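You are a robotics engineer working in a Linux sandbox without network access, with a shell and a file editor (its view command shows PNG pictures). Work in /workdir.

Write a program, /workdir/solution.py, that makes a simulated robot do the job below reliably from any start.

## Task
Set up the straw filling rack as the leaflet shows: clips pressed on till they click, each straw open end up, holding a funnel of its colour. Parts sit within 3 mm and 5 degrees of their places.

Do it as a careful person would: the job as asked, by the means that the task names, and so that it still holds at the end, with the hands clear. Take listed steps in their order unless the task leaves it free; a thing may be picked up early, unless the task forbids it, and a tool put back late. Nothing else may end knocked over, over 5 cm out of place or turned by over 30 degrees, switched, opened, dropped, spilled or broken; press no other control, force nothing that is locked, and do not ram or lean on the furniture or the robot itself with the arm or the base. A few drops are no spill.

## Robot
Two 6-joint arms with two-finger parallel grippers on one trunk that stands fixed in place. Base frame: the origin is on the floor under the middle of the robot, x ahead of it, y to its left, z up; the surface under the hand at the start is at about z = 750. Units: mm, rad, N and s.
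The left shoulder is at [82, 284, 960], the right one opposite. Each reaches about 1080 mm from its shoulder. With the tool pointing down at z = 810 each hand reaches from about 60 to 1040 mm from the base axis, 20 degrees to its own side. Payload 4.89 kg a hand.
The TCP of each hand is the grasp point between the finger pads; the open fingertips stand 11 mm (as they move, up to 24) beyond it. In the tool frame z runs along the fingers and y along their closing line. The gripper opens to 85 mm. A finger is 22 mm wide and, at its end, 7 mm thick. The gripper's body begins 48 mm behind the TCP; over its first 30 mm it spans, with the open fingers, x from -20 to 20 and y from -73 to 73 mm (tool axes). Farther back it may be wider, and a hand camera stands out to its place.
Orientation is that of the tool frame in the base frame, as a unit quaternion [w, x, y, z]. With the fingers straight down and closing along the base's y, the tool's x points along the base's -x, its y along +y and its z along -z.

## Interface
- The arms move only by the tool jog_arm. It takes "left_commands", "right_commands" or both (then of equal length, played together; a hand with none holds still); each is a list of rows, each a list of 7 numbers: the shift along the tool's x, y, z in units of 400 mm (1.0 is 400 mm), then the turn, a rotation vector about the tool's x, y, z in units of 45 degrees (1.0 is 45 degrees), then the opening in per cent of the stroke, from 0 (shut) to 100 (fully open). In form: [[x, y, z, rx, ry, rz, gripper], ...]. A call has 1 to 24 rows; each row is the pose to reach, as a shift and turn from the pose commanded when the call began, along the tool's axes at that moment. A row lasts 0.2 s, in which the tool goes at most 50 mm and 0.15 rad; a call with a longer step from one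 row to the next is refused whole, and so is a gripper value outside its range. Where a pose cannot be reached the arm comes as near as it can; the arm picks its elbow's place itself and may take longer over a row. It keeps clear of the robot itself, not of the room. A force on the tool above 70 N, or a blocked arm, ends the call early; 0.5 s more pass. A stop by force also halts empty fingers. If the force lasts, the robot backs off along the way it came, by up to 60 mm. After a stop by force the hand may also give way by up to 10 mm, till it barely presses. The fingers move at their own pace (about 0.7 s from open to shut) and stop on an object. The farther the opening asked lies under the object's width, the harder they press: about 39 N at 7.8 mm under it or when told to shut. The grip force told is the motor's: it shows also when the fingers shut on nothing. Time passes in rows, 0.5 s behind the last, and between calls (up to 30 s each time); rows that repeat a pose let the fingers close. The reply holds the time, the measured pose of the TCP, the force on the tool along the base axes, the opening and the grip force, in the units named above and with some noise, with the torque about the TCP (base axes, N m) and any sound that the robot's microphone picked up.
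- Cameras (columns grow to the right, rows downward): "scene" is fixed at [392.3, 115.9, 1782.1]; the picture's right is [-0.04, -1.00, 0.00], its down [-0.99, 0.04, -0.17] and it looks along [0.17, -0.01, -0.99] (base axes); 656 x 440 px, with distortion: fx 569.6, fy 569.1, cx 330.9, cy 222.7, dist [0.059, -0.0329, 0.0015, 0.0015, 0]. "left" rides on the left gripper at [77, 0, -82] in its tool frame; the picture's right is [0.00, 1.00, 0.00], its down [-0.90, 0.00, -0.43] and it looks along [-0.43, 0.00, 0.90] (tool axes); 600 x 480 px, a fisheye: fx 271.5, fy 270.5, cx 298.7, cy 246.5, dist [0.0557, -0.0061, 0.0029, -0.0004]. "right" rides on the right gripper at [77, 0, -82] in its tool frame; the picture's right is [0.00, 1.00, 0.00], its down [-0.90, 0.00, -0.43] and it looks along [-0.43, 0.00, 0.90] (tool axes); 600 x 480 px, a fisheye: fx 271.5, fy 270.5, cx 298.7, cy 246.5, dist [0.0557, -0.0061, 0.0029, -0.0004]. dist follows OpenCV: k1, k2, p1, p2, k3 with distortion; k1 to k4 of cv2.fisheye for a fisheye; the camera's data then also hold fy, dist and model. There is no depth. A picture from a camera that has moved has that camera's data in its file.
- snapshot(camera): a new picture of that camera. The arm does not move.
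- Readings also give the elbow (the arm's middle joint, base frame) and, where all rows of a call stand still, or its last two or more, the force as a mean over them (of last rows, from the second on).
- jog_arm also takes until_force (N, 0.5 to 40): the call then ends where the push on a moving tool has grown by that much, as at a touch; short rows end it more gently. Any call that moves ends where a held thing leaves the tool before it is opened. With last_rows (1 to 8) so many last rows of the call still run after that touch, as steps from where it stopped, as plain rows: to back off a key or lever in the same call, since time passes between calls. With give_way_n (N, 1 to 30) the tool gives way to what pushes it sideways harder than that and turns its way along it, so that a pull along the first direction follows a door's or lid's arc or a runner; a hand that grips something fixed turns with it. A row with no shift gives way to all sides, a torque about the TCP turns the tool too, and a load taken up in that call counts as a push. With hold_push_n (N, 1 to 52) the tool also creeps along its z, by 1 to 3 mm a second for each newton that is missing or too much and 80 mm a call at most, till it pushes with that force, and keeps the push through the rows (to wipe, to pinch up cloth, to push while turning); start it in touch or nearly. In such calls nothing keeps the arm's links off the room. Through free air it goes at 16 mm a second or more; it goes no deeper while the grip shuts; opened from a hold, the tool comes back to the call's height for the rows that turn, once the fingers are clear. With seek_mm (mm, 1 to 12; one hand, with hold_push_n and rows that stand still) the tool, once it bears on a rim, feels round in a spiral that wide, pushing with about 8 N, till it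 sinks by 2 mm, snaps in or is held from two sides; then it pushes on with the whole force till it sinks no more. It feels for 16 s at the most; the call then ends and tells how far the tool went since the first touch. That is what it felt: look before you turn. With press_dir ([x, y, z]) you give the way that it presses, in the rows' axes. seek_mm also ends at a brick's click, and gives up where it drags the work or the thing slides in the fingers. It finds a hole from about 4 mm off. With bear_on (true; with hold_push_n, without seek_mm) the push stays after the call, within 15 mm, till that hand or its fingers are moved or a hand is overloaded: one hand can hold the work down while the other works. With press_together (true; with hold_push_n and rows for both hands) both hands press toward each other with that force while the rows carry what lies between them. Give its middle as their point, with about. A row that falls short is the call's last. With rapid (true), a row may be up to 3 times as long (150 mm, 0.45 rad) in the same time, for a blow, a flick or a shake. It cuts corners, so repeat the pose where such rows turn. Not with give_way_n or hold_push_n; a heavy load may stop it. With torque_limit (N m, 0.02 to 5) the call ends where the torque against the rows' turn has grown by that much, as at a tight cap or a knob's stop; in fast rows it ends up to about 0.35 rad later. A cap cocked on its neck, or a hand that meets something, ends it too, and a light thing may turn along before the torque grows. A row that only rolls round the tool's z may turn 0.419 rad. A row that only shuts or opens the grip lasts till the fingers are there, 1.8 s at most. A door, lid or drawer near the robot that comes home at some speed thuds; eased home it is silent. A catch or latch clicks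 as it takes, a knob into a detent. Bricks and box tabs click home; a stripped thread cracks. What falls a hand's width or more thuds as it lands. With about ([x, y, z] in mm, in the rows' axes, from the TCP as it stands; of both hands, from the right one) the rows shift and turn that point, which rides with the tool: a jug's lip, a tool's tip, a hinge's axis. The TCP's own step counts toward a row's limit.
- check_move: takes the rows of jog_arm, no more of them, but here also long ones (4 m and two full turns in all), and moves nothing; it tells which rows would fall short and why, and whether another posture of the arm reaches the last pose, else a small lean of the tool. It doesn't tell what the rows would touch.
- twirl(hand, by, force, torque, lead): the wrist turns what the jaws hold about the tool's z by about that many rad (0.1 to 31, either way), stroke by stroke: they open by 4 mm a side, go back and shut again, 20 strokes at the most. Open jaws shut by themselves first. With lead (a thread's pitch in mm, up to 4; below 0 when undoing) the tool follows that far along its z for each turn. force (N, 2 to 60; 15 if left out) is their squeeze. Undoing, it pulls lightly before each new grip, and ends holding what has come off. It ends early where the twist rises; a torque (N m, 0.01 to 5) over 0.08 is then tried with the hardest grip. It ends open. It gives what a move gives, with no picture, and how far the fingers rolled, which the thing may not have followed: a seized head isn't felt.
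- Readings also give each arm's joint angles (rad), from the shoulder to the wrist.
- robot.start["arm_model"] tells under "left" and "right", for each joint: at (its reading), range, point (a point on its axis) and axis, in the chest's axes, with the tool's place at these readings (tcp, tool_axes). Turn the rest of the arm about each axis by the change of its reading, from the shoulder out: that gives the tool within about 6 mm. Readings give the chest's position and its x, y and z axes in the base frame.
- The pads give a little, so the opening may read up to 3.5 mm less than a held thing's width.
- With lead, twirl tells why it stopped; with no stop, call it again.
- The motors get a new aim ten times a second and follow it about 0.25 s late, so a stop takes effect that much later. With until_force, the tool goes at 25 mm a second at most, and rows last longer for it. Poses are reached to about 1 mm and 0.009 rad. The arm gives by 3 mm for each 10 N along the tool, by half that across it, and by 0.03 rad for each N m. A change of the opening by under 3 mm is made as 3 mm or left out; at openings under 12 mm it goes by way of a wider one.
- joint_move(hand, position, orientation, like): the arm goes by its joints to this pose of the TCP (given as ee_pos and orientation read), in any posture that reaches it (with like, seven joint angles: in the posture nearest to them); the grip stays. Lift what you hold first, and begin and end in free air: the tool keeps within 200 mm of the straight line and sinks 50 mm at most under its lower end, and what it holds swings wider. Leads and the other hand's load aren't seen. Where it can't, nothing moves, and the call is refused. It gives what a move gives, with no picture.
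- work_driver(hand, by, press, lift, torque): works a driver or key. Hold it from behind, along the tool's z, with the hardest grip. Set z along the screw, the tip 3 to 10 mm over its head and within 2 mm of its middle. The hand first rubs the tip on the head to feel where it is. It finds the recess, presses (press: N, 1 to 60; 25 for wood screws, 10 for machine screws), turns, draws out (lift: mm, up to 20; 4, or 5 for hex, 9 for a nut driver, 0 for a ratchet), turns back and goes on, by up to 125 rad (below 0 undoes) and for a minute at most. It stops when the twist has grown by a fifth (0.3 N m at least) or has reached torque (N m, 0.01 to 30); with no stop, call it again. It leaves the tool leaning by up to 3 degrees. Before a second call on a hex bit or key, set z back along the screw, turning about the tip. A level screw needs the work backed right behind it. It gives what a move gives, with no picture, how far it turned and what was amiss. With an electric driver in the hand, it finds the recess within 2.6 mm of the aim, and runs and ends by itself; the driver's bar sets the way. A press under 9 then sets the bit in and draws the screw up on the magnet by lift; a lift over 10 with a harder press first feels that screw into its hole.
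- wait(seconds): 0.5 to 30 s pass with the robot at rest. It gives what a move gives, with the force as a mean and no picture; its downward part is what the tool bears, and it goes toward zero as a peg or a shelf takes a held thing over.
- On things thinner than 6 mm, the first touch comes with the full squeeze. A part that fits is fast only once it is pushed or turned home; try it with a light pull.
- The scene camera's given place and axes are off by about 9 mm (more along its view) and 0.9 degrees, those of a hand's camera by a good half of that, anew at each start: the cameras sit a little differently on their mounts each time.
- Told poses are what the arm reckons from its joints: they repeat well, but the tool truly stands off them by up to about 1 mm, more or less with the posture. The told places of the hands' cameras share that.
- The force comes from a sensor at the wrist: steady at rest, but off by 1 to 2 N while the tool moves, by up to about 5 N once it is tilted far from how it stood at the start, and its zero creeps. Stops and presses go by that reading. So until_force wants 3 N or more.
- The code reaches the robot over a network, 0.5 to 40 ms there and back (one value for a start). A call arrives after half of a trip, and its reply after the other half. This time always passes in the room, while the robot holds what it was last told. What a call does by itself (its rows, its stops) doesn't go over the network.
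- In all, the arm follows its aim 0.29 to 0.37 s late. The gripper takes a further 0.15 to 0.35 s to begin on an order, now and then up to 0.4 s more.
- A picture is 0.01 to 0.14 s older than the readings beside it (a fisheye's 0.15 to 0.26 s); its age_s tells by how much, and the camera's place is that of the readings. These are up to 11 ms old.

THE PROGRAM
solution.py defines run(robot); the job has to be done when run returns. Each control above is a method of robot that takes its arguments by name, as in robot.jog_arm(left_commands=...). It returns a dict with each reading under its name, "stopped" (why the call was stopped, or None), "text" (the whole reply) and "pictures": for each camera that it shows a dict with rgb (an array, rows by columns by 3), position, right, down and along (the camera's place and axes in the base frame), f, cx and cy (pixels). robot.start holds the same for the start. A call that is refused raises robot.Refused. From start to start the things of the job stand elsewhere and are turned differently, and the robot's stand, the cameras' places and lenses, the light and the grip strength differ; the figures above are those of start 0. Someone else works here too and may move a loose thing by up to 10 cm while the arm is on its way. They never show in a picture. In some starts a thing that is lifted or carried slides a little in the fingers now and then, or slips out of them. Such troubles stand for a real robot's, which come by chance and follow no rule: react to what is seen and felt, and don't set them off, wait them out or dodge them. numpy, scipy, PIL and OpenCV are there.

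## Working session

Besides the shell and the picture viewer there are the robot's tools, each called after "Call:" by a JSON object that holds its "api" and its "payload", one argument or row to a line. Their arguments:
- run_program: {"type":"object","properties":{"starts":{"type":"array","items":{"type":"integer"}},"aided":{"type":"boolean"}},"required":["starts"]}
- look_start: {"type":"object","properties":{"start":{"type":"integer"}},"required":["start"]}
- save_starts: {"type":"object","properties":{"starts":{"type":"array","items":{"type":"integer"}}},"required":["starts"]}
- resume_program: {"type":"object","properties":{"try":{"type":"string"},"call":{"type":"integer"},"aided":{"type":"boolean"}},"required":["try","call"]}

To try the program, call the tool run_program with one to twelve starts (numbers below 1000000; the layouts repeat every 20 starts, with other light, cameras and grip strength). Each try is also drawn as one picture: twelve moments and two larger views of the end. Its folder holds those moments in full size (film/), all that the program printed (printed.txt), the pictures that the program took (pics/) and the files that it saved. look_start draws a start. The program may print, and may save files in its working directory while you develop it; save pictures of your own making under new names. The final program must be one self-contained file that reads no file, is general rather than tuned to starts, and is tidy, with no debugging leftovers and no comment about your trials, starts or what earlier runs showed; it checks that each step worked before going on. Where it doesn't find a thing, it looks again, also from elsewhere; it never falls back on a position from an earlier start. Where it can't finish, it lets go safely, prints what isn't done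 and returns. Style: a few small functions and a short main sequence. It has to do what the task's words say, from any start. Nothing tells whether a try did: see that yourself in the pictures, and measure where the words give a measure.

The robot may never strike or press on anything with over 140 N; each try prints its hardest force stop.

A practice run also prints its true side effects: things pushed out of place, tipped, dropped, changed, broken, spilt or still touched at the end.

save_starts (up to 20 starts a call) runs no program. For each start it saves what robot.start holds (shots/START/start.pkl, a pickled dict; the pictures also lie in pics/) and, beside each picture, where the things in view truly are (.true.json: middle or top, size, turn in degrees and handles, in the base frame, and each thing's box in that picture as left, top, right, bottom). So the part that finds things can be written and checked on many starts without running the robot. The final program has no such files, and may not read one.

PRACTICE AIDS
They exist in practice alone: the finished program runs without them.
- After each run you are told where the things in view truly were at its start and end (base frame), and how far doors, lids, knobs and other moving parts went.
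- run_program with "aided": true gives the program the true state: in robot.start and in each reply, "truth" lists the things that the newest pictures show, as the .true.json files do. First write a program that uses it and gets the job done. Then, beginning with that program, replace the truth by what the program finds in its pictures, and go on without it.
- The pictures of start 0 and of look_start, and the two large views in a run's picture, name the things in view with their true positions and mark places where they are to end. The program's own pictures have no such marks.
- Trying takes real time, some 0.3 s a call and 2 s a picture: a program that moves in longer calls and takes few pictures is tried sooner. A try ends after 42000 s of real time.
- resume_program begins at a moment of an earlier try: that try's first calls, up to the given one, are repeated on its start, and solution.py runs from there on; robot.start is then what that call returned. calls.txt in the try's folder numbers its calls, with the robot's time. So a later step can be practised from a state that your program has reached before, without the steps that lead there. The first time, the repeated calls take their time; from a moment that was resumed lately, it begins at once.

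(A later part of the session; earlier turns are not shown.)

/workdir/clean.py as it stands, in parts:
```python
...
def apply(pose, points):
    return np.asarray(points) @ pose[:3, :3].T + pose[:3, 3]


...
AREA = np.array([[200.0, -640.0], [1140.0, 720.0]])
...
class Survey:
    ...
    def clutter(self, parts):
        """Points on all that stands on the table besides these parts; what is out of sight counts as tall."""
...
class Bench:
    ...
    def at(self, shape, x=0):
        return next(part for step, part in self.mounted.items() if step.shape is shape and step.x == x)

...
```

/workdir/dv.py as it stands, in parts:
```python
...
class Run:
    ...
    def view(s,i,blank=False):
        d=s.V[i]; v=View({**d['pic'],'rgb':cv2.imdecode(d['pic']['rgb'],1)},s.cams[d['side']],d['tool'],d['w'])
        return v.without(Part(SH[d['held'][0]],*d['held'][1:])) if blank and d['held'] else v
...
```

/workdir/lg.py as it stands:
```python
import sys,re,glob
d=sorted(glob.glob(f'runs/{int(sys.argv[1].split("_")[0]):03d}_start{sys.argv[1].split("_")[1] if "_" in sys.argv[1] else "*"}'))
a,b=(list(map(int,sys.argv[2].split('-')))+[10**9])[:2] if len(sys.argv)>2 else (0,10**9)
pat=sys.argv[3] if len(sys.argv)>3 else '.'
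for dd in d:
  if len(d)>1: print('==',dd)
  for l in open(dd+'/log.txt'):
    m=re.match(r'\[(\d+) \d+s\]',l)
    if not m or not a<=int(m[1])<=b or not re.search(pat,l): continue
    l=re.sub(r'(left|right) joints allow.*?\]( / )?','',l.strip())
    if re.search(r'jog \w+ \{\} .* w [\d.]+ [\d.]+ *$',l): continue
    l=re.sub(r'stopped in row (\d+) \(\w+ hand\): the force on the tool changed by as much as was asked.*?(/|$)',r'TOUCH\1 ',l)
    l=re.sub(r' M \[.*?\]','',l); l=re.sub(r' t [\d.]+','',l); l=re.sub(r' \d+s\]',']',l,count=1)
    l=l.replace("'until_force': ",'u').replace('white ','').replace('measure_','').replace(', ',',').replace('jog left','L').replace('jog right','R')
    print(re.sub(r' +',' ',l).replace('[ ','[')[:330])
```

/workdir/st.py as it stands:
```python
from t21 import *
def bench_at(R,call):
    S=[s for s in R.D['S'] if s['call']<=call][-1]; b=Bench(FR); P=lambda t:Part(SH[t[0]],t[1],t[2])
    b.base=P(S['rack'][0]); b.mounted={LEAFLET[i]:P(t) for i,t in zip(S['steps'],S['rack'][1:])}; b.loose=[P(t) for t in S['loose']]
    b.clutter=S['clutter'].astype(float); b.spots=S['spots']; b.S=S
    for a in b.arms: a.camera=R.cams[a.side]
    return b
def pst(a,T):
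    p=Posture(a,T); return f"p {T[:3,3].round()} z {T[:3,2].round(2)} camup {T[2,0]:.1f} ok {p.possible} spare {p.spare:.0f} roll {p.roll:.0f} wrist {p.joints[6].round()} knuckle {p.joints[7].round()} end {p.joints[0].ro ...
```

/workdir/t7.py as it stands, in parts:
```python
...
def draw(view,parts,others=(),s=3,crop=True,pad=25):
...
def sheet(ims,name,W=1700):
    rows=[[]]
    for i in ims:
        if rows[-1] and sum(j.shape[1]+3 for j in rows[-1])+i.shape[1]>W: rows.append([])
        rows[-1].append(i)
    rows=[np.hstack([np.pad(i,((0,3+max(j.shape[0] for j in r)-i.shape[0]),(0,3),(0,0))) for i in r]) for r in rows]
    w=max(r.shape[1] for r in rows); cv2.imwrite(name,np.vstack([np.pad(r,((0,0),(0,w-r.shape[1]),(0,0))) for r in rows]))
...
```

```bash
cd /workdir && F="s/ d \[.*//; s/blue clip//; s/ yaw [-0-9.]*//"; python3 lg.py 22_29 0-2500 'PLAN.*clip|MISHAP' | sed "$F" | cut -c1-150; python3 lg.py 22_33 0-2500 'MISHAP|stopped in' | grep -v TOUCH | cut -c1-260 | tail -12; python3 lg.py 22_37 0-300 'MISHAP|STOCK white up|PLAN.*upr' | cut -c1-150;  python3 lg.py 22_39 0-260 'MISHAP|STOCK white up|PLAN.*upr' | cut -c1-150
```

```text
[80] MISHAP the blue well bar slipped out of the fingers
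[198] MISHAP the upright slipped out of the fingers
[319] MISHAP the guide plate slipped out of the fingers
[427] PLAN left  [688.01 -182.04 760.03] tilt 0.02 cost 2.87 w 18.4 tip [0. 0. 4.] lean 0 tilts [0,0]
[440] MISHAP the  slipped out of the fingers
[493] PLAN right  [931.17 -219.88 759.32] tilt 0.01 cost 4.38 w 18.4 tip [0. 0. 4.] lean 0 tilts [0,0]
[503] MISHAP the fingers met something on the way to the 
[559] PLAN right  [931.5 -219.99 759.34] tilt 0.01 cost 4.55 w 18.4 tip [0. 0. 9.] lean 0 tilts [0,0]
[624] PLAN left  [520.43 -135.26 759.24] tilt 178.98 cost 19.85 w 34.4 tip [2. 0. 7.] lean 144 tilts [35,54]
[633] MISHAP the  has been moved
[682] PLAN left  [520.4 -135.08 759.46] tilt 179.21 cost 19.83 w 34.4 tip [2. 0. 7.] lean 144 tilts [35,54]
[691] MISHAP the  has been moved
[737] PLAN left  [520.47 -135.2 759.21] tilt 178.88 cost 20.89 w 34.4 tip [2. 0. 7.] lean 144 tilts [35,54]
[746] MISHAP the  has been moved
[794] PLAN left  [520.38 -134.96 759.43] tilt 178.34 cost 21.68 w 34.4 tip [2. 0. 7.] lean 144 tilts [34,54]
[803] MISHAP the  has been moved
[851] PLAN left  [520.23 -135. 759.38] tilt 179.08 cost 20.60 w 34.4 tip [2. 0. 7.] lean 144 tilts [35,54]
[860] MISHAP the  has been moved
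[907] PLAN left  [520.36 -135.14 759.29] tilt 178.96 cost 20.30 w 34.4 tip [2. 0. 7.] lean 144 tilts [35,54]
[916] MISHAP the  has been moved
[965] PLAN left  [520.28 -135.08 759.56] tilt 179.61 cost 26.57 w 34.4 tip [2. 0. 7.] lean 144 tilts [36,54]
[974] MISHAP the  has been moved
[1024] PLAN left  [520.27 -134.91 759.53] tilt 179.48 cost 21.16 w 34.4 tip [2. 0. 7.] lean 144 tilts [36,54]
[1033] MISHAP the  has been moved
[1079] PLAN left  [520.31 -134.99 759.28] tilt 179.02 cost 26.77 w 34.4 tip [2. 0. 7.] lean 144 tilts [35,54]
[1088] MISHAP the  has been moved
[1135] PLAN left  [520.36 -135.04 759.38] tilt 178.90 cost 30.63 w 34.4 tip [1. 0. 14.] lean -168 tilts [11,11]
[1149] MISHAP the  has to be laid down and gripped anew
[1150] MISHAP the  slipped out of the fingers
[1203] PLAN left  [563.31 301.77 759.55] tilt 88.96 cost 13.70 w 34.4 tip [-2. 0. 11.] lean -36 tilts [53,36]
[1204] MISHAP the left arm was stopped on its way
[1204] MISHAP GIVEUP
[1205] MISHAP the left arm was stopped on its way
[1514] MISHAP the yellow funnel slipped out of the fingers
[1607] MISHAP the green funnel slipped out of the fingers
[1666] MISHAP the fingers missed the green funnel
[954] MISHAP the yellow funnel has to be laid down and gripped anew
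[1007] L {} [707.4,415.4,858.8] F [0.7,-0.1,0.0] w 85.1 0.0 the left forearm leant on something,up to 68 N / stops so far: 1 / stopped in row 16 (left hand): the arm was blocked (forearm on something outside); the commanded pose is now the measured one
[1007] MISHAP the left arm was stopped on its way
[1053] L {} [707.0,425.4,860.1] F [0.4,-0.2,-0.6] w 85.1 0.1 the left forearm leant on something,up to 37 N / stops so far: 2 / stopped in row 16 (left hand): the arm was blocked; the commanded pose is now the measured one
[1053] MISHAP the left arm was stopped on its way
[1093] L {} [693.0,408.9,878.3] F [0.6,-0.3,0.0] w 85.1 0.2 the left forearm leant on something,up to 63 N / stops so far: 3 / stopped in row 16 (left hand): the arm was blocked (forearm on something outside); the commanded pose is now the measured one
[1093] MISHAP the left arm was stopped on its way
[1138] L {} [705.8,413.2,858.5] F [0.3,-0.2,0.0] w 85.1 0.1 the left forearm leant on something,up to 61 N / stops so far: 4 / stopped in row 16 (left hand): the arm was blocked (forearm on something outside); the commanded pose is now the measured one
[1138] MISHAP the left arm was stopped on its way
[1180] L {} [726.8,435.2,842.3] F [0.5,0.2,0.2] w 85.1 0.1 the left forearm leant on something,up to 61 N / hardest press of base,trunk or arm so far: 41 N / stops so far: 5 / stopped in row 18 (left hand): the arm was blocked (forearm on something outside); t
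[1180] MISHAP the left arm was stopped on its way
[1290] R {} [887.6,-261.1,804.7] F [-0.4,0.6,-0.9] w 39.7 0.0 hardest press of base,trunk or arm so far: 41 N / stops so far: 5 / stopped in row 5 (right hand): the held thing left the tool; the commanded pose is now the measured one
[51] STOCK upright [889.83 271.94 819.53] yaw 71.09 tilt 0.13 0.86
[51] STOCK upright [925.9 -12.03 760.99] yaw -143.35 tilt 95.81 0.55
[116] PLAN left upright [889.83 271.94 819.53] yaw 71.09 tilt 0.13 cost 3.74 w 60 tip [2. 0. 84.] lean -12 tilts [12,12]
[148] MISHAP the fingers cannot get at the upright
[183] STOCK upright [906. 319.32 820.16] yaw 71.04 tilt 0.43 0.88
[194] PLAN left upright [906. 319.32 820.16] yaw 71.04 tilt 0.43 cost 2.06 w 60 tip [0. 0. 84.] lean 0 tilts [0,0]
[244] MISHAP the guide plate slipped out of the fingers
[102] STOCK upright [826.49 298.09 820.77] yaw -87.04 tilt 0.15 0.93
[102] STOCK upright [824.5 347.97 820.62] yaw 93.16 tilt 0.28 0.85
[154] PLAN left upright [826.49 298.09 820.77] yaw -87.04 tilt 0.15 cost 1.93 w 60 tip [0. 0. 84.] lean 0 tilts [0,0]
[168] MISHAP the upright slipped out of the fingers
[205] STOCK upright [824.3 347.64 820.67] yaw 93.01 tilt 0.17 0.85
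[205] STOCK upright [896.74 -10.81 768.9 ] yaw -179.02 tilt 90.18 0.47
[215] PLAN left upright [824.3 347.64 820.67] yaw 93.01 tilt 0.17 cost 1.67 w 8 tip [0. 0. 96.] lean 0 tilts [0,0]
[241] MISHAP the fingers cannot get at the upright
```

```bash
cd /workdir && python3 lg.py 22_29 1200-1208 'jog' | cut -c1-300; python3 lg.py 22_29 500-504 | cut -c1-200;  python3 lg.py 22_29 1650-1667 'PLAN|jog|pick' | cut -c1-200; python3 lg.py 22_33 990-1008 'PLAN|STOCK yellow' | cut -c1-200; cat t27.py; cat > t39.py <<'E'
from st import *
R=Run(sys.argv[1]); call=int(sys.argv[2]); b=bench_at(R,call)
H=np.zeros((236,341)); idx=((b.clutter[:,:2]-AREA[0])/4+.5).astype(int); np.maximum.at(H,tuple(idx.T),b.clutter[:,2]-750)
im=cv2.applyColorMap(np.clip(H*.85,0,255).astype(np.uint8),cv2.COLORMAP_TURBO)
for p in b.parts:
    i=((apply(p.pose,p.shape.skin)[:,:2]-AREA[0])/4+.5).astype(int); im[tuple(i.T)]=255
ims=[cv2.resize(im[::-1,::-1],None,fx=2,fy=2,interpolation=0)]
ims+=[draw(R.view(b.S['views'][int(i)]),[],s=1,crop=False,marks=False) for i in sys.argv[3:]]
print([(R.V[i]['side'][0],R.V[i]['tool'][:2,3].round().tolist()) for i in b.S['views']])
sheet(ims,W=1300)
E
python3 t39.py 22_33 1007 4 6 11
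```

```text
[1204] L {} [647.1,335.7,917.0] F [1.8,-1.3,1.1] w 84.8 0.1 the left forearm leant on something,up to 74 N / stops so far: 1 / stopped in row 16 (left hand): the arm was blocked (forearm on something outside); the commanded pose is now the measured one
[1205] L {} [646.8,324.2,924.1] F [1.4,-1.3,1.1] w 84.8 0.0 the left forearm leant on something,up to 51 N / hardest press of base,trunk or arm so far: 39 N / stops so far: 2 / stopped in row 3 (left hand): the arm was blocked; the commanded pose is now the measured one
[1206] L {} [405.8,48.8,1055.1] F [-0.1,-0.3,0.4] w 84.8 0.0 hardest press of base,trunk or arm so far: 39 N / stops so far: 2
[1207] L {} [405.8,48.9,1055.1] F [0.1,-0.3,0.4] w 84.8 0.0 hardest press of base,trunk or arm so far: 39 N / stops so far: 2
[501] fit#88 pick [180,181,182] 0.85 blue clip [931.33 -220.37 758.74] yaw -136.89 tilt 0.00 d [0.01 -0.47 0.6 0. -0. 0.02]
[501] fit#89 pick [182] 0.85 blue clip [931.3 -220.46 758.74] yaw -136.90 tilt 0.00 d [-0.03 -0.09 -0. 0. -0. -0. ]
[503] R {u4.0} [931.9,-219.9,789.6] F [-0.8,-0.5,-0.1] w 30.7 0.0 TOUCH10 
[503] MISHAP the fingers met something on the way to the blue clip
[1651] L {} [359.7,429.0,1161.2] F [0.0,-1.3,0.1] w 85.3 0.0 hardest press of base,trunk or arm so far: 39 N / stops so far: 2
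[1652] R {} [573.9,-63.8,1010.0] F [-0.5,0.6,-0.7] w 85.3 0.1 hardest press of base,trunk or arm so far: 39 N / stops so far: 2
[1654] R {} [578.2,46.0,1010.0] F [-0.1,0.5,-1.1] w 85.3 0.0 hardest press of base,trunk or arm so far: 39 N / stops so far: 2
[1655] PLAN right green funnel [570.59 -364.61 772.1 ] yaw -7.61 tilt 0.40 cost 0.20 w 32 tip [0. 0. 31.] lean 0 tilts [0,0]
[1656] R {} [540.1,-413.0,875.7] F [-0.2,1.2,-1.0] w 85.3 0.1 hardest press of base,trunk or arm so far: 39 N / stops so far: 2
[1658] R {} [626.9,-345.9,874.6] F [0.0,-0.1,-1.0] w 85.3 0.2 hardest press of base,trunk or arm so far: 39 N / stops so far: 2
[1659] fit#328 pick [599,600] 0.95 green funnel [571.07 -364.08 771.32] yaw -52.61 tilt 0.01 d [0.49 0.54 -0.78 0.38 -0.12 0. ]
[1660] R {} [626.9,-345.9,874.6] F [-0.1,0.0,-1.0] w 44.5 0.1 hardest press of base,trunk or arm so far: 39 N / stops so far: 2
[1661] R {} [572.0,-363.6,848.7] F [-0.6,0.6,0.1] w 44.5 0.0 hardest press of base,trunk or arm so far: 39 N / stops so far: 2
[1662] fit#329 pick [599,600,601] 0.97 green funnel [571.12 -364.09 771.49] yaw -52.61 tilt 0.01 d [0.04 -0.01 0.17 -0.01 -0.01 0. ]
[1662] fit#330 pick [601] 0.99 green funnel [571.18 -364.15 771.49] yaw -52.61 tilt 0.01 d [0.07 -0.07 0. -0. -0. 0. ]
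[1663] R {} [570.8,-363.8,832.4] F [0.2,0.1,-0.6] w 44.5 0.1 hardest press of base,trunk or arm so far: 39 N / stops so far: 2
[1664] R {u4.0} [571.1,-364.1,804.5] F [-0.1,0.7,-0.5] w 44.5 0.1 hardest press of base,trunk or arm so far: 39 N / stops so far: 2
[1665] R {} [571.1,-364.1,804.5] F [0.3,0.8,-0.5] w 29.1 0.0 hardest press of base,trunk or arm so far: 39 N / stops so far: 2
[1666] R {} [571.1,-364.1,804.5] F [0.0,0.7,-0.6] w 26.5 0.1 hardest press of base,trunk or arm so far: 39 N / stops so far: 2
[1667] R {} [571.3,-364.1,844.0] F [-0.3,0.4,-1.5] w 26.5 0.1 hardest press of base,trunk or arm so far: 39 N / stops so far: 2
[996] STOCK yellow funnel [682.31 394.63 761.84] yaw 89.63 tilt 68.13 0.85
[1006] PLAN left yellow funnel [682.31 394.63 761.84] yaw 89.63 tilt 68.13 cost 2.98 w 32 tip [3. 0. 32.] lean -24 tilts [44,24]
from st import *
R=Run(sys.argv[1]); b=bench_at(R,int(sys.argv[2])); xy=list(map(float,sys.argv[3:5]))
P=np.r_[xy,770]; vs=sorted(b.S['views'],key=lambda i:norm(R.V[i]['tool'][:2,3]-xy))[:3]; ims=[]
for i in vs:
    v=R.view(i); im=draw(v,b.loose,b.parts,s=3,crop=False)[::-1,::-1]; u=(v.project(P)*3).astype(int); ims.append(np.pad(im,((200,200),(200,200),(0,0)))[u[1]:u[1]+400,u[0]:u[0]+400][::-1,::-1])
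H=np.zeros((100,100)); q=b.obstacles(None).data; q=q[np.argsort(q[:,2])]; k=((q[:,:2]-xy)/4+50).astype(int); m=((k>=0)&(k<100)).all(1); H[tuple(k[m].T)]=q[m,2]-750
ims.append(cv2.resize(cv2.applyColorMap(np.clip(np.sqrt(np.maximum(H,0))*16,0,255).astype(np.uint8),cv2.COLORMAP_TURBO),None,fx=4,fy=4,interpolation=0)[::-1,::-1]); sheet(ims,W=1700)
[('l', [437.0, 84.0]), ('l', [773.0, 109.0]), ('l', [770.0, 319.0]), ('l', [751.0, 363.0]), ('l', [618.0, 327.0]), ('l', [590.0, 242.0]), ('l', [433.0, 292.0]), ('r', [414.0, -18.0]), ('r', [764.0, -26.0]), ('r', [815.0, -272.0]), ('r', [737.0, -314.0]), ('r', [564.0, -410.0]), ('r', [576.0, -232.0]), ('r', [446.0, -272.0])]
```

View /workdir/v/a.png

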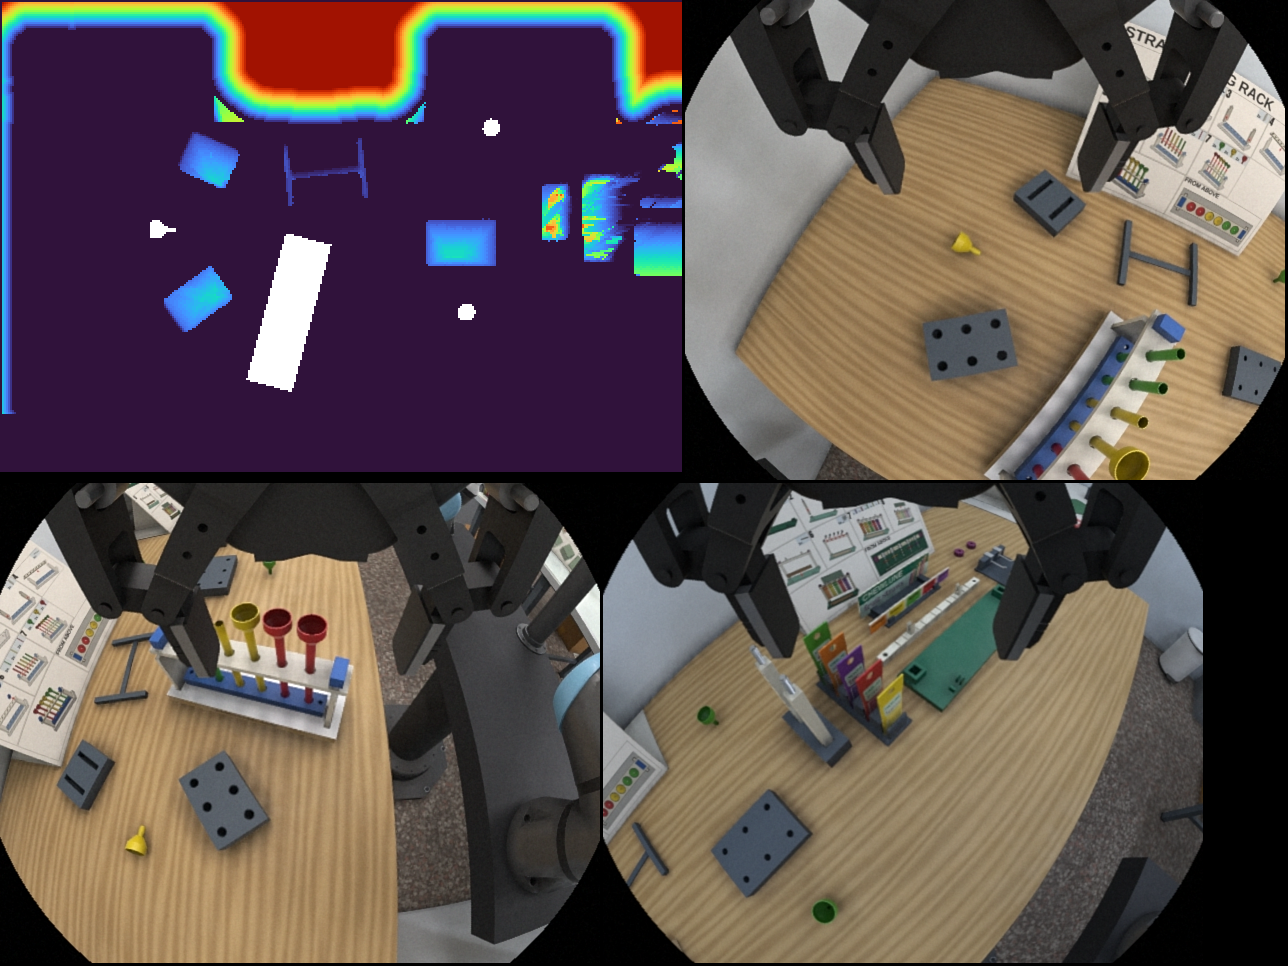

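```bash
cd /workdir && ls && wc -l src/*.py && cat build.sh && cat src/a_shapes.py
```

```text
build.sh
cal0.pkl
clean.py
dims.py
dv.py
e1.py
e2.py
e3.py
e4.py
e5.py
e6.py
e7.py
geo.py
lg.py
lib0.py
lst.py
mont.py
pics
runs
shots
sm.py
solution.py
src
src_016
src_017
st.py
start0
sub.py
t1.py
t10.py
t11.py
t12.py
t13.py
t14.py
t15.py
t16.py
t17.py
t18.py
t19.py
t2.py
t20.py
t21.py
t22.py
t23.py
t24.py
t25.py
t26.py
t27.py
t28.py
t29.py
t3.py
t30.py
t31.py
t32.py
t33.py
t34.py
t35.py
t36.py
t37.py
t38.py
t39.py
t4.py
t5.py
t6.py
t7.py
t8.py
t9.py
v
  263 src/a_shapes.py
  365 src/b_vision.py
  148 src/c_arm.py
  187 src/d_bench.py
   98 src/dev.py
  399 src/e_job.py
 1460 total
#!/bin/sh
cd /workdir
cat src/a_shapes.py src/b_vision.py src/c_arm.py src/d_bench.py src/e_job.py > clean.py
if [ "$1" = dev ]; then cat clean.py src/dev.py | sed "s/^_DROP = {}/_DROP = {$2}/" > solution.py; else cp clean.py solution.py; fi
python3 -c "import ast;ast.parse(open('/workdir/solution.py').read())" && wc -l solution.py
"""Sets up the straw filling rack: well bar, uprights, guide plate, clips, straws, funnels.

The hand cameras survey the table and are calibrated on the rack's base. Each part is
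found by its colour and shape, and measured by fitting its edges: where it lies, in the
fingers over its place, and once more after it is let go.

Poses are 4 x 4 matrices, lengths are in mm, angles in degrees. A part's frame has its
origin in the middle of its foot, z up and x along the rack, as the part is to end.
"""
from collections import Counter
from dataclasses import dataclass, replace
from functools import lru_cache
from itertools import product

import cv2
import numpy as np
from numpy.linalg import inv, norm
from scipy import ndimage
from scipy.spatial import cKDTree
from scipy.spatial.transform import Rotation

TABLE = 750.0
FULLY_OPEN = 85.0
FINGER_ROOM = 12.0
X, Y, Z = np.eye(3)
UP = Z


# ---------------------------------------------------------------- geometry

def shift(x=0.0, y=0.0, z=0.0):
    pose = np.eye(4)
    pose[:3, 3] = x, y, z
    return pose


def turn(x=0.0, y=0.0, z=0.0):
    """The turn by this rotation vector."""
    pose = np.eye(4)
    pose[:3, :3] = cv2.Rodrigues(np.radians([float(x), y, z]))[0]
    return pose


def rotvec(pose):
    return Rotation.from_matrix(pose[:3, :3]).as_rotvec(degrees=True)


def frame(axes, origin):
    pose = shift(*origin)
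    pose[:3, :3] = Rotation.from_matrix(axes).as_matrix()
    return pose


def apply(pose, points):
    return np.asarray(points) @ pose[:3, :3].T + pose[:3, 3]


def unit(v):
    return v / (norm(v, axis=-1, keepdims=True) + 1e-12)


def dot(a, b):
    return (a * b).sum(-1)


def angle(a, b):
    return np.degrees(np.arctan2(norm(np.cross(a, b)), np.dot(a, b)))


def swing(a, b):
    """The shortest turn that takes direction a to direction b."""
    return turn(*unit(np.cross(a, b) + [1e-9, 0, 0]) * angle(a, b))


def ramp(value, low, high):
    return np.clip((value - low) / (high - low), 0, 1)


def level(origin, along):
    """The level frame whose x points as near to along as it can."""
    return shift(*origin) @ turn(z=np.degrees(np.arctan2(along[1], along[0])))


# ---------------------------------------------------------------- the kit's shapes

def rectangle(length, width, z, x=0.0):
    return np.array([[x + a * length / 2, b * width / 2, z]
                     for a, b in ((1, -1), (1, 1), (-1, 1), (-1, -1))])


def circle(diameter, z, x=0.0):
    a = np.linspace(0, 2 * np.pi, 32, endpoint=False)
    return np.c_[x + np.cos(a) * diameter / 2, np.sin(a) * diameter / 2, np.full(32, z)]


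def strung(start, end, face, other):
    """Samples along an edge: point, direction and the normals of its two faces."""
    length = norm(end - start)
    count = 1 if length < 4 else max(6, int(length / 3))
    inset = min(length / 2, 1.2) / length
    return [(start + (end - start) * t, unit(end - start), face, other)
            for t in np.linspace(inset, 1 - inset, count)]


class Solid:
    """The convex body between a lower and an upper outline."""

    def __init__(self, lower, upper):
        self.corners = np.r_[lower, upper]
        sides = unit(np.cross(lower - np.roll(lower, 1, 0), upper - lower))
        self.normals = np.r_[sides, [UP, -UP]]
        self.offsets = dot(self.normals, np.r_[lower, upper[:1], lower[:1]])
        self.rim, self.edges = [], []
        for i, side in enumerate(sides):
            self.rim += strung(upper[i - 1], upper[i], UP, side)
            self.edges += strung(lower[i - 1], lower[i], -UP, side)
            self.edges += strung(lower[i - 1], upper[i - 1], sides[i - 1], side)

    def distance(self, points):
        return (points @ self.normals.T - self.offsets).max(-1)

    def entry(self, eye, points):
        """Where the rays from eye enter the body: 1 at the points, inf for a miss."""
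        slope = (points - eye) @ self.normals.T + 1e-9
        t = (self.offsets - self.normals @ eye) / slope
        near, far = np.where(slope < 0, t, 0).max(1), np.where(slope > 0, t, np.inf).min(1)
        return np.where(near < far, near, np.inf)


def block(length, width, low, high):
    return Solid(rectangle(length, width, low), rectangle(length, width, high))


def turned(*profile):
    """The solids of a round body, from its diameters and their heights."""
    return [Solid(circle(*a), circle(*b)) for a, b in zip(profile, profile[1:])]


def filled(solids, step, near=-np.inf, far=0.01):
    """Grid points whose distance from the solids lies between near and far."""
    corners = np.concatenate([s.corners for s in solids])
    axes = [np.linspace(a, b, int((b - a) / step) + 2)
            for a, b in zip(corners.min(0) - 0.99 * far, corners.max(0) + 0.99 * far)]
    points = np.stack(np.meshgrid(*axes), -1).reshape(-1, 3)
    distance = np.min([s.distance(points) for s in solids], 0)
    return points[(distance > near) & (distance < far)]


class Shape:
    """A kind of part.

    holes: outlines of its openings, which face up or, at z = 0, down.
    rests: the turns in which it may lie about, the handiest first.
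    flips: the turns about its middle after which only the marks tell a difference.
    marks: (a light point, a dark point near it, the way that both face).
    grips: (closing axis, width, pinch points, how far the fingertips reach past them).
    travel: how far it slides into its place.
    """

    def __init__(self, name, solids, holes=(), rests=(), flips=(), marks=(), grips=(), travel=0, bevel=0, flat=False):
        self.name, self.solids, self.marks = name, solids, np.array(marks)
        self.grips, self.travel, self.bevel = grips, travel, bevel
        self.round = len(solids[0].corners) > 8
        self.corners = np.concatenate([s.corners for s in solids])
        self.height = self.corners[:, 2].max()
        self.middle = UP * (self.corners[:, 2].min() + self.height) / 2
        self.feet = np.outer((-1, 1), X * 125) if self.corners[:, 0].max() > 100 else np.zeros((1, 3))
        self.rests = [np.eye(4), *rests]
        self.flips = [shift(*self.middle) @ flip @ shift(*-self.middle) for flip in (np.eye(4), *flips)]
        self.spins = [turn(z=a) for a in range(0, 360, 15 if self.round else 180)]
        outer = [e for s in solids for e in s.rim + ([] if flat else s.edges)
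                 if self.round or min(other.distance(e[0] + 0.2 * (e[2] - e[3])) for other in solids) > 0]
        inner = [e for h in holes for a, b in zip(h, np.roll(h, -1, 0))
                 for e in strung(a, b, UP if a[2] else -UP, unit(np.cross(UP, b - a)))]
        self.edges = np.array(outer + inner)
        self.on_hole = np.arange(len(self.edges)) >= len(outer)
        self.skin = filled(solids, 1.5, near=-1.5)


WELLS = np.arange(-95.0, 96.0, 38.0)
POSTS = (-132.0, 132.0)

BASE = Shape("base", [block(300, 90, 0, 22)], [rectangle(9.8, 61.8, 22, x) for x in POSTS], flat=True)
BAR = Shape("well bar", [block(244, 32, 0, 18)],
            [circle(13.4, 18, x) for x in WELLS] + [circle(7.4, 18, x) for x in (-112, 112)],
            rests=[turn(y=90), turn(x=90)], flips=[turn(x=180)], travel=12,
            marks=[((x + 19, 0, 18), (x, 0, 18), Z) for x in WELLS[:-1]],
            grips=[(Y, 32, [(x, 0, 11) for x in (0, -30, 30, -105, 105)], (8, 2, -2)),
                   (Z, 18, [(x, 0, 9) for x in (0, -105, 105)], (4,))])
UPRIGHT = Shape("upright", [block(8, 60, 0, 106), block(8, 24, 106, 126)],
                rests=[turn(y=90), turn(x=90)], travel=16, bevel=1.1,
                grips=[(Y, 60, [(0, 0, 92), (0, 0, 53), (0, 0, 15)], (8, 0, -4, -7)),
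                       (X, 8, [(0, 0, 108), (0, 0, 53), (0, 0, 15)], (12,))])
PLATE = Shape("guide plate", [block(296, 44, 0, 8)],
              [circle(13.4, 8, x) for x in WELLS] + [rectangle(9.4, 25.4, 8, x) for x in POSTS],
              travel=20, flat=True, grips=[(Y, 44, [(x, 0, 4) for x in (0, -35, 35)], (3, 1, -1))])
CLIP = Shape("clip", [block(18.4, 34.4, 0, 17.6)], [rectangle(9.4, 25.4, 0)],
             rests=[turn(x=90)], flips=[turn(y=a) for a in (90, 270, 180)], travel=12, bevel=1.1,
             marks=[((x, 15 * side, 0), (x, 9 * side, 0), -Z) for x, side in product((-2, 0, 2), (-1, 1))],
             grips=[(axis, width, [(0, 0, 9)], (5, 0, -3)) for axis, width in ((X, 18.4), (Y, 34.4), (Z, 17.6))])
STRAW = Shape("straw", turned((12, 10), (12, 150)), [circle(10.4, 150)],          # over a white plug
              rests=[turn(y=90)], flips=[turn(y=180)], travel=94,
              marks=[((0, 0, 5), (0, 0, 155), side) for side in (X, Y, -X, -Y)],
              grips=[(Y, 12, [(0, 0, z) for z in (135, 115, 80, 50, 20)], (12, 3, 0, -2))])
FUNNEL = Shape("funnel", turned((8, 0), (8, 16), (32, 32), (32, 44)), [circle(29.6, 44)],
               rests=[turn(y=a) for a in (70, 95, 180)], travel=17,
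               grips=[(Y, 32, [(0, 0, 38)], (7, 2)), (Y, 8, [(0, 0, 4)], (6, 2))])


@dataclass(eq=False)
class Part:
    shape: Shape
    colour: str
    pose: np.ndarray

    def __str__(self):
        return f"{self.colour} {self.shape.name}"

    @property
    def middle(self):
        return apply(self.pose, self.shape.middle)

    @property
    def top(self):
        return apply(self.pose, Z * self.shape.height)

    @property
    def stands(self):
        return angle(self.pose[:3, 2], UP) < 12

    def entry(self, eye, points):
        back = inv(self.pose)
        return np.min([s.entry(apply(back, eye), apply(back, points)) for s in self.shape.solids], 0)


# ---------------------------------------------------------------- the gripper's shape

def fingertip(opening):
    """How far the fingertips stand beyond the TCP."""
    return np.sqrt(57.0 ** 2 - (opening / 2 - 5.5) ** 2) - 32.5


def gripper(opening):
    """The solids of fingers, links, body and camera, in the tool's frame."""
    def level(length, inner, outer, z):
        return rectangle(length, abs(outer - inner), z) + Y * (inner + outer) / 2

    pad, tip = opening / 2, fingertip(opening)
    solids = []
    for s in (1, -1):
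        levels = [level(40, s * 5, s * 66, -85), level(39, s * (pad + 1), s * (pad + 32), tip - 50),
                  level(28, s * (pad + 1), s * (pad + 27), tip - 40),
                  level(22, s * pad, s * (pad + 12), tip - 35), level(22, s * pad, s * (pad + 7), tip)]
        solids += [Solid(a, b) for a, b in zip(levels, levels[1:])]
    return solids + [Solid(rectangle(60, 80, -85), rectangle(40, 50, -48)), *turned((86, -190), (86, -85)),
                     Solid(rectangle(80, 44, -135, 65), rectangle(44, 44, -74, 82))]


@lru_cache(None)
def gripper_points(opening):
    solids = gripper(opening)
    edges = np.array([edge[0] for solid in solids for edge in solid.rim + solid.edges])
    return np.r_[edges[edges[:, 2] > -30], edges[edges[:, 2] <= -30][::5], np.concatenate([s.corners for s in solids])]
```

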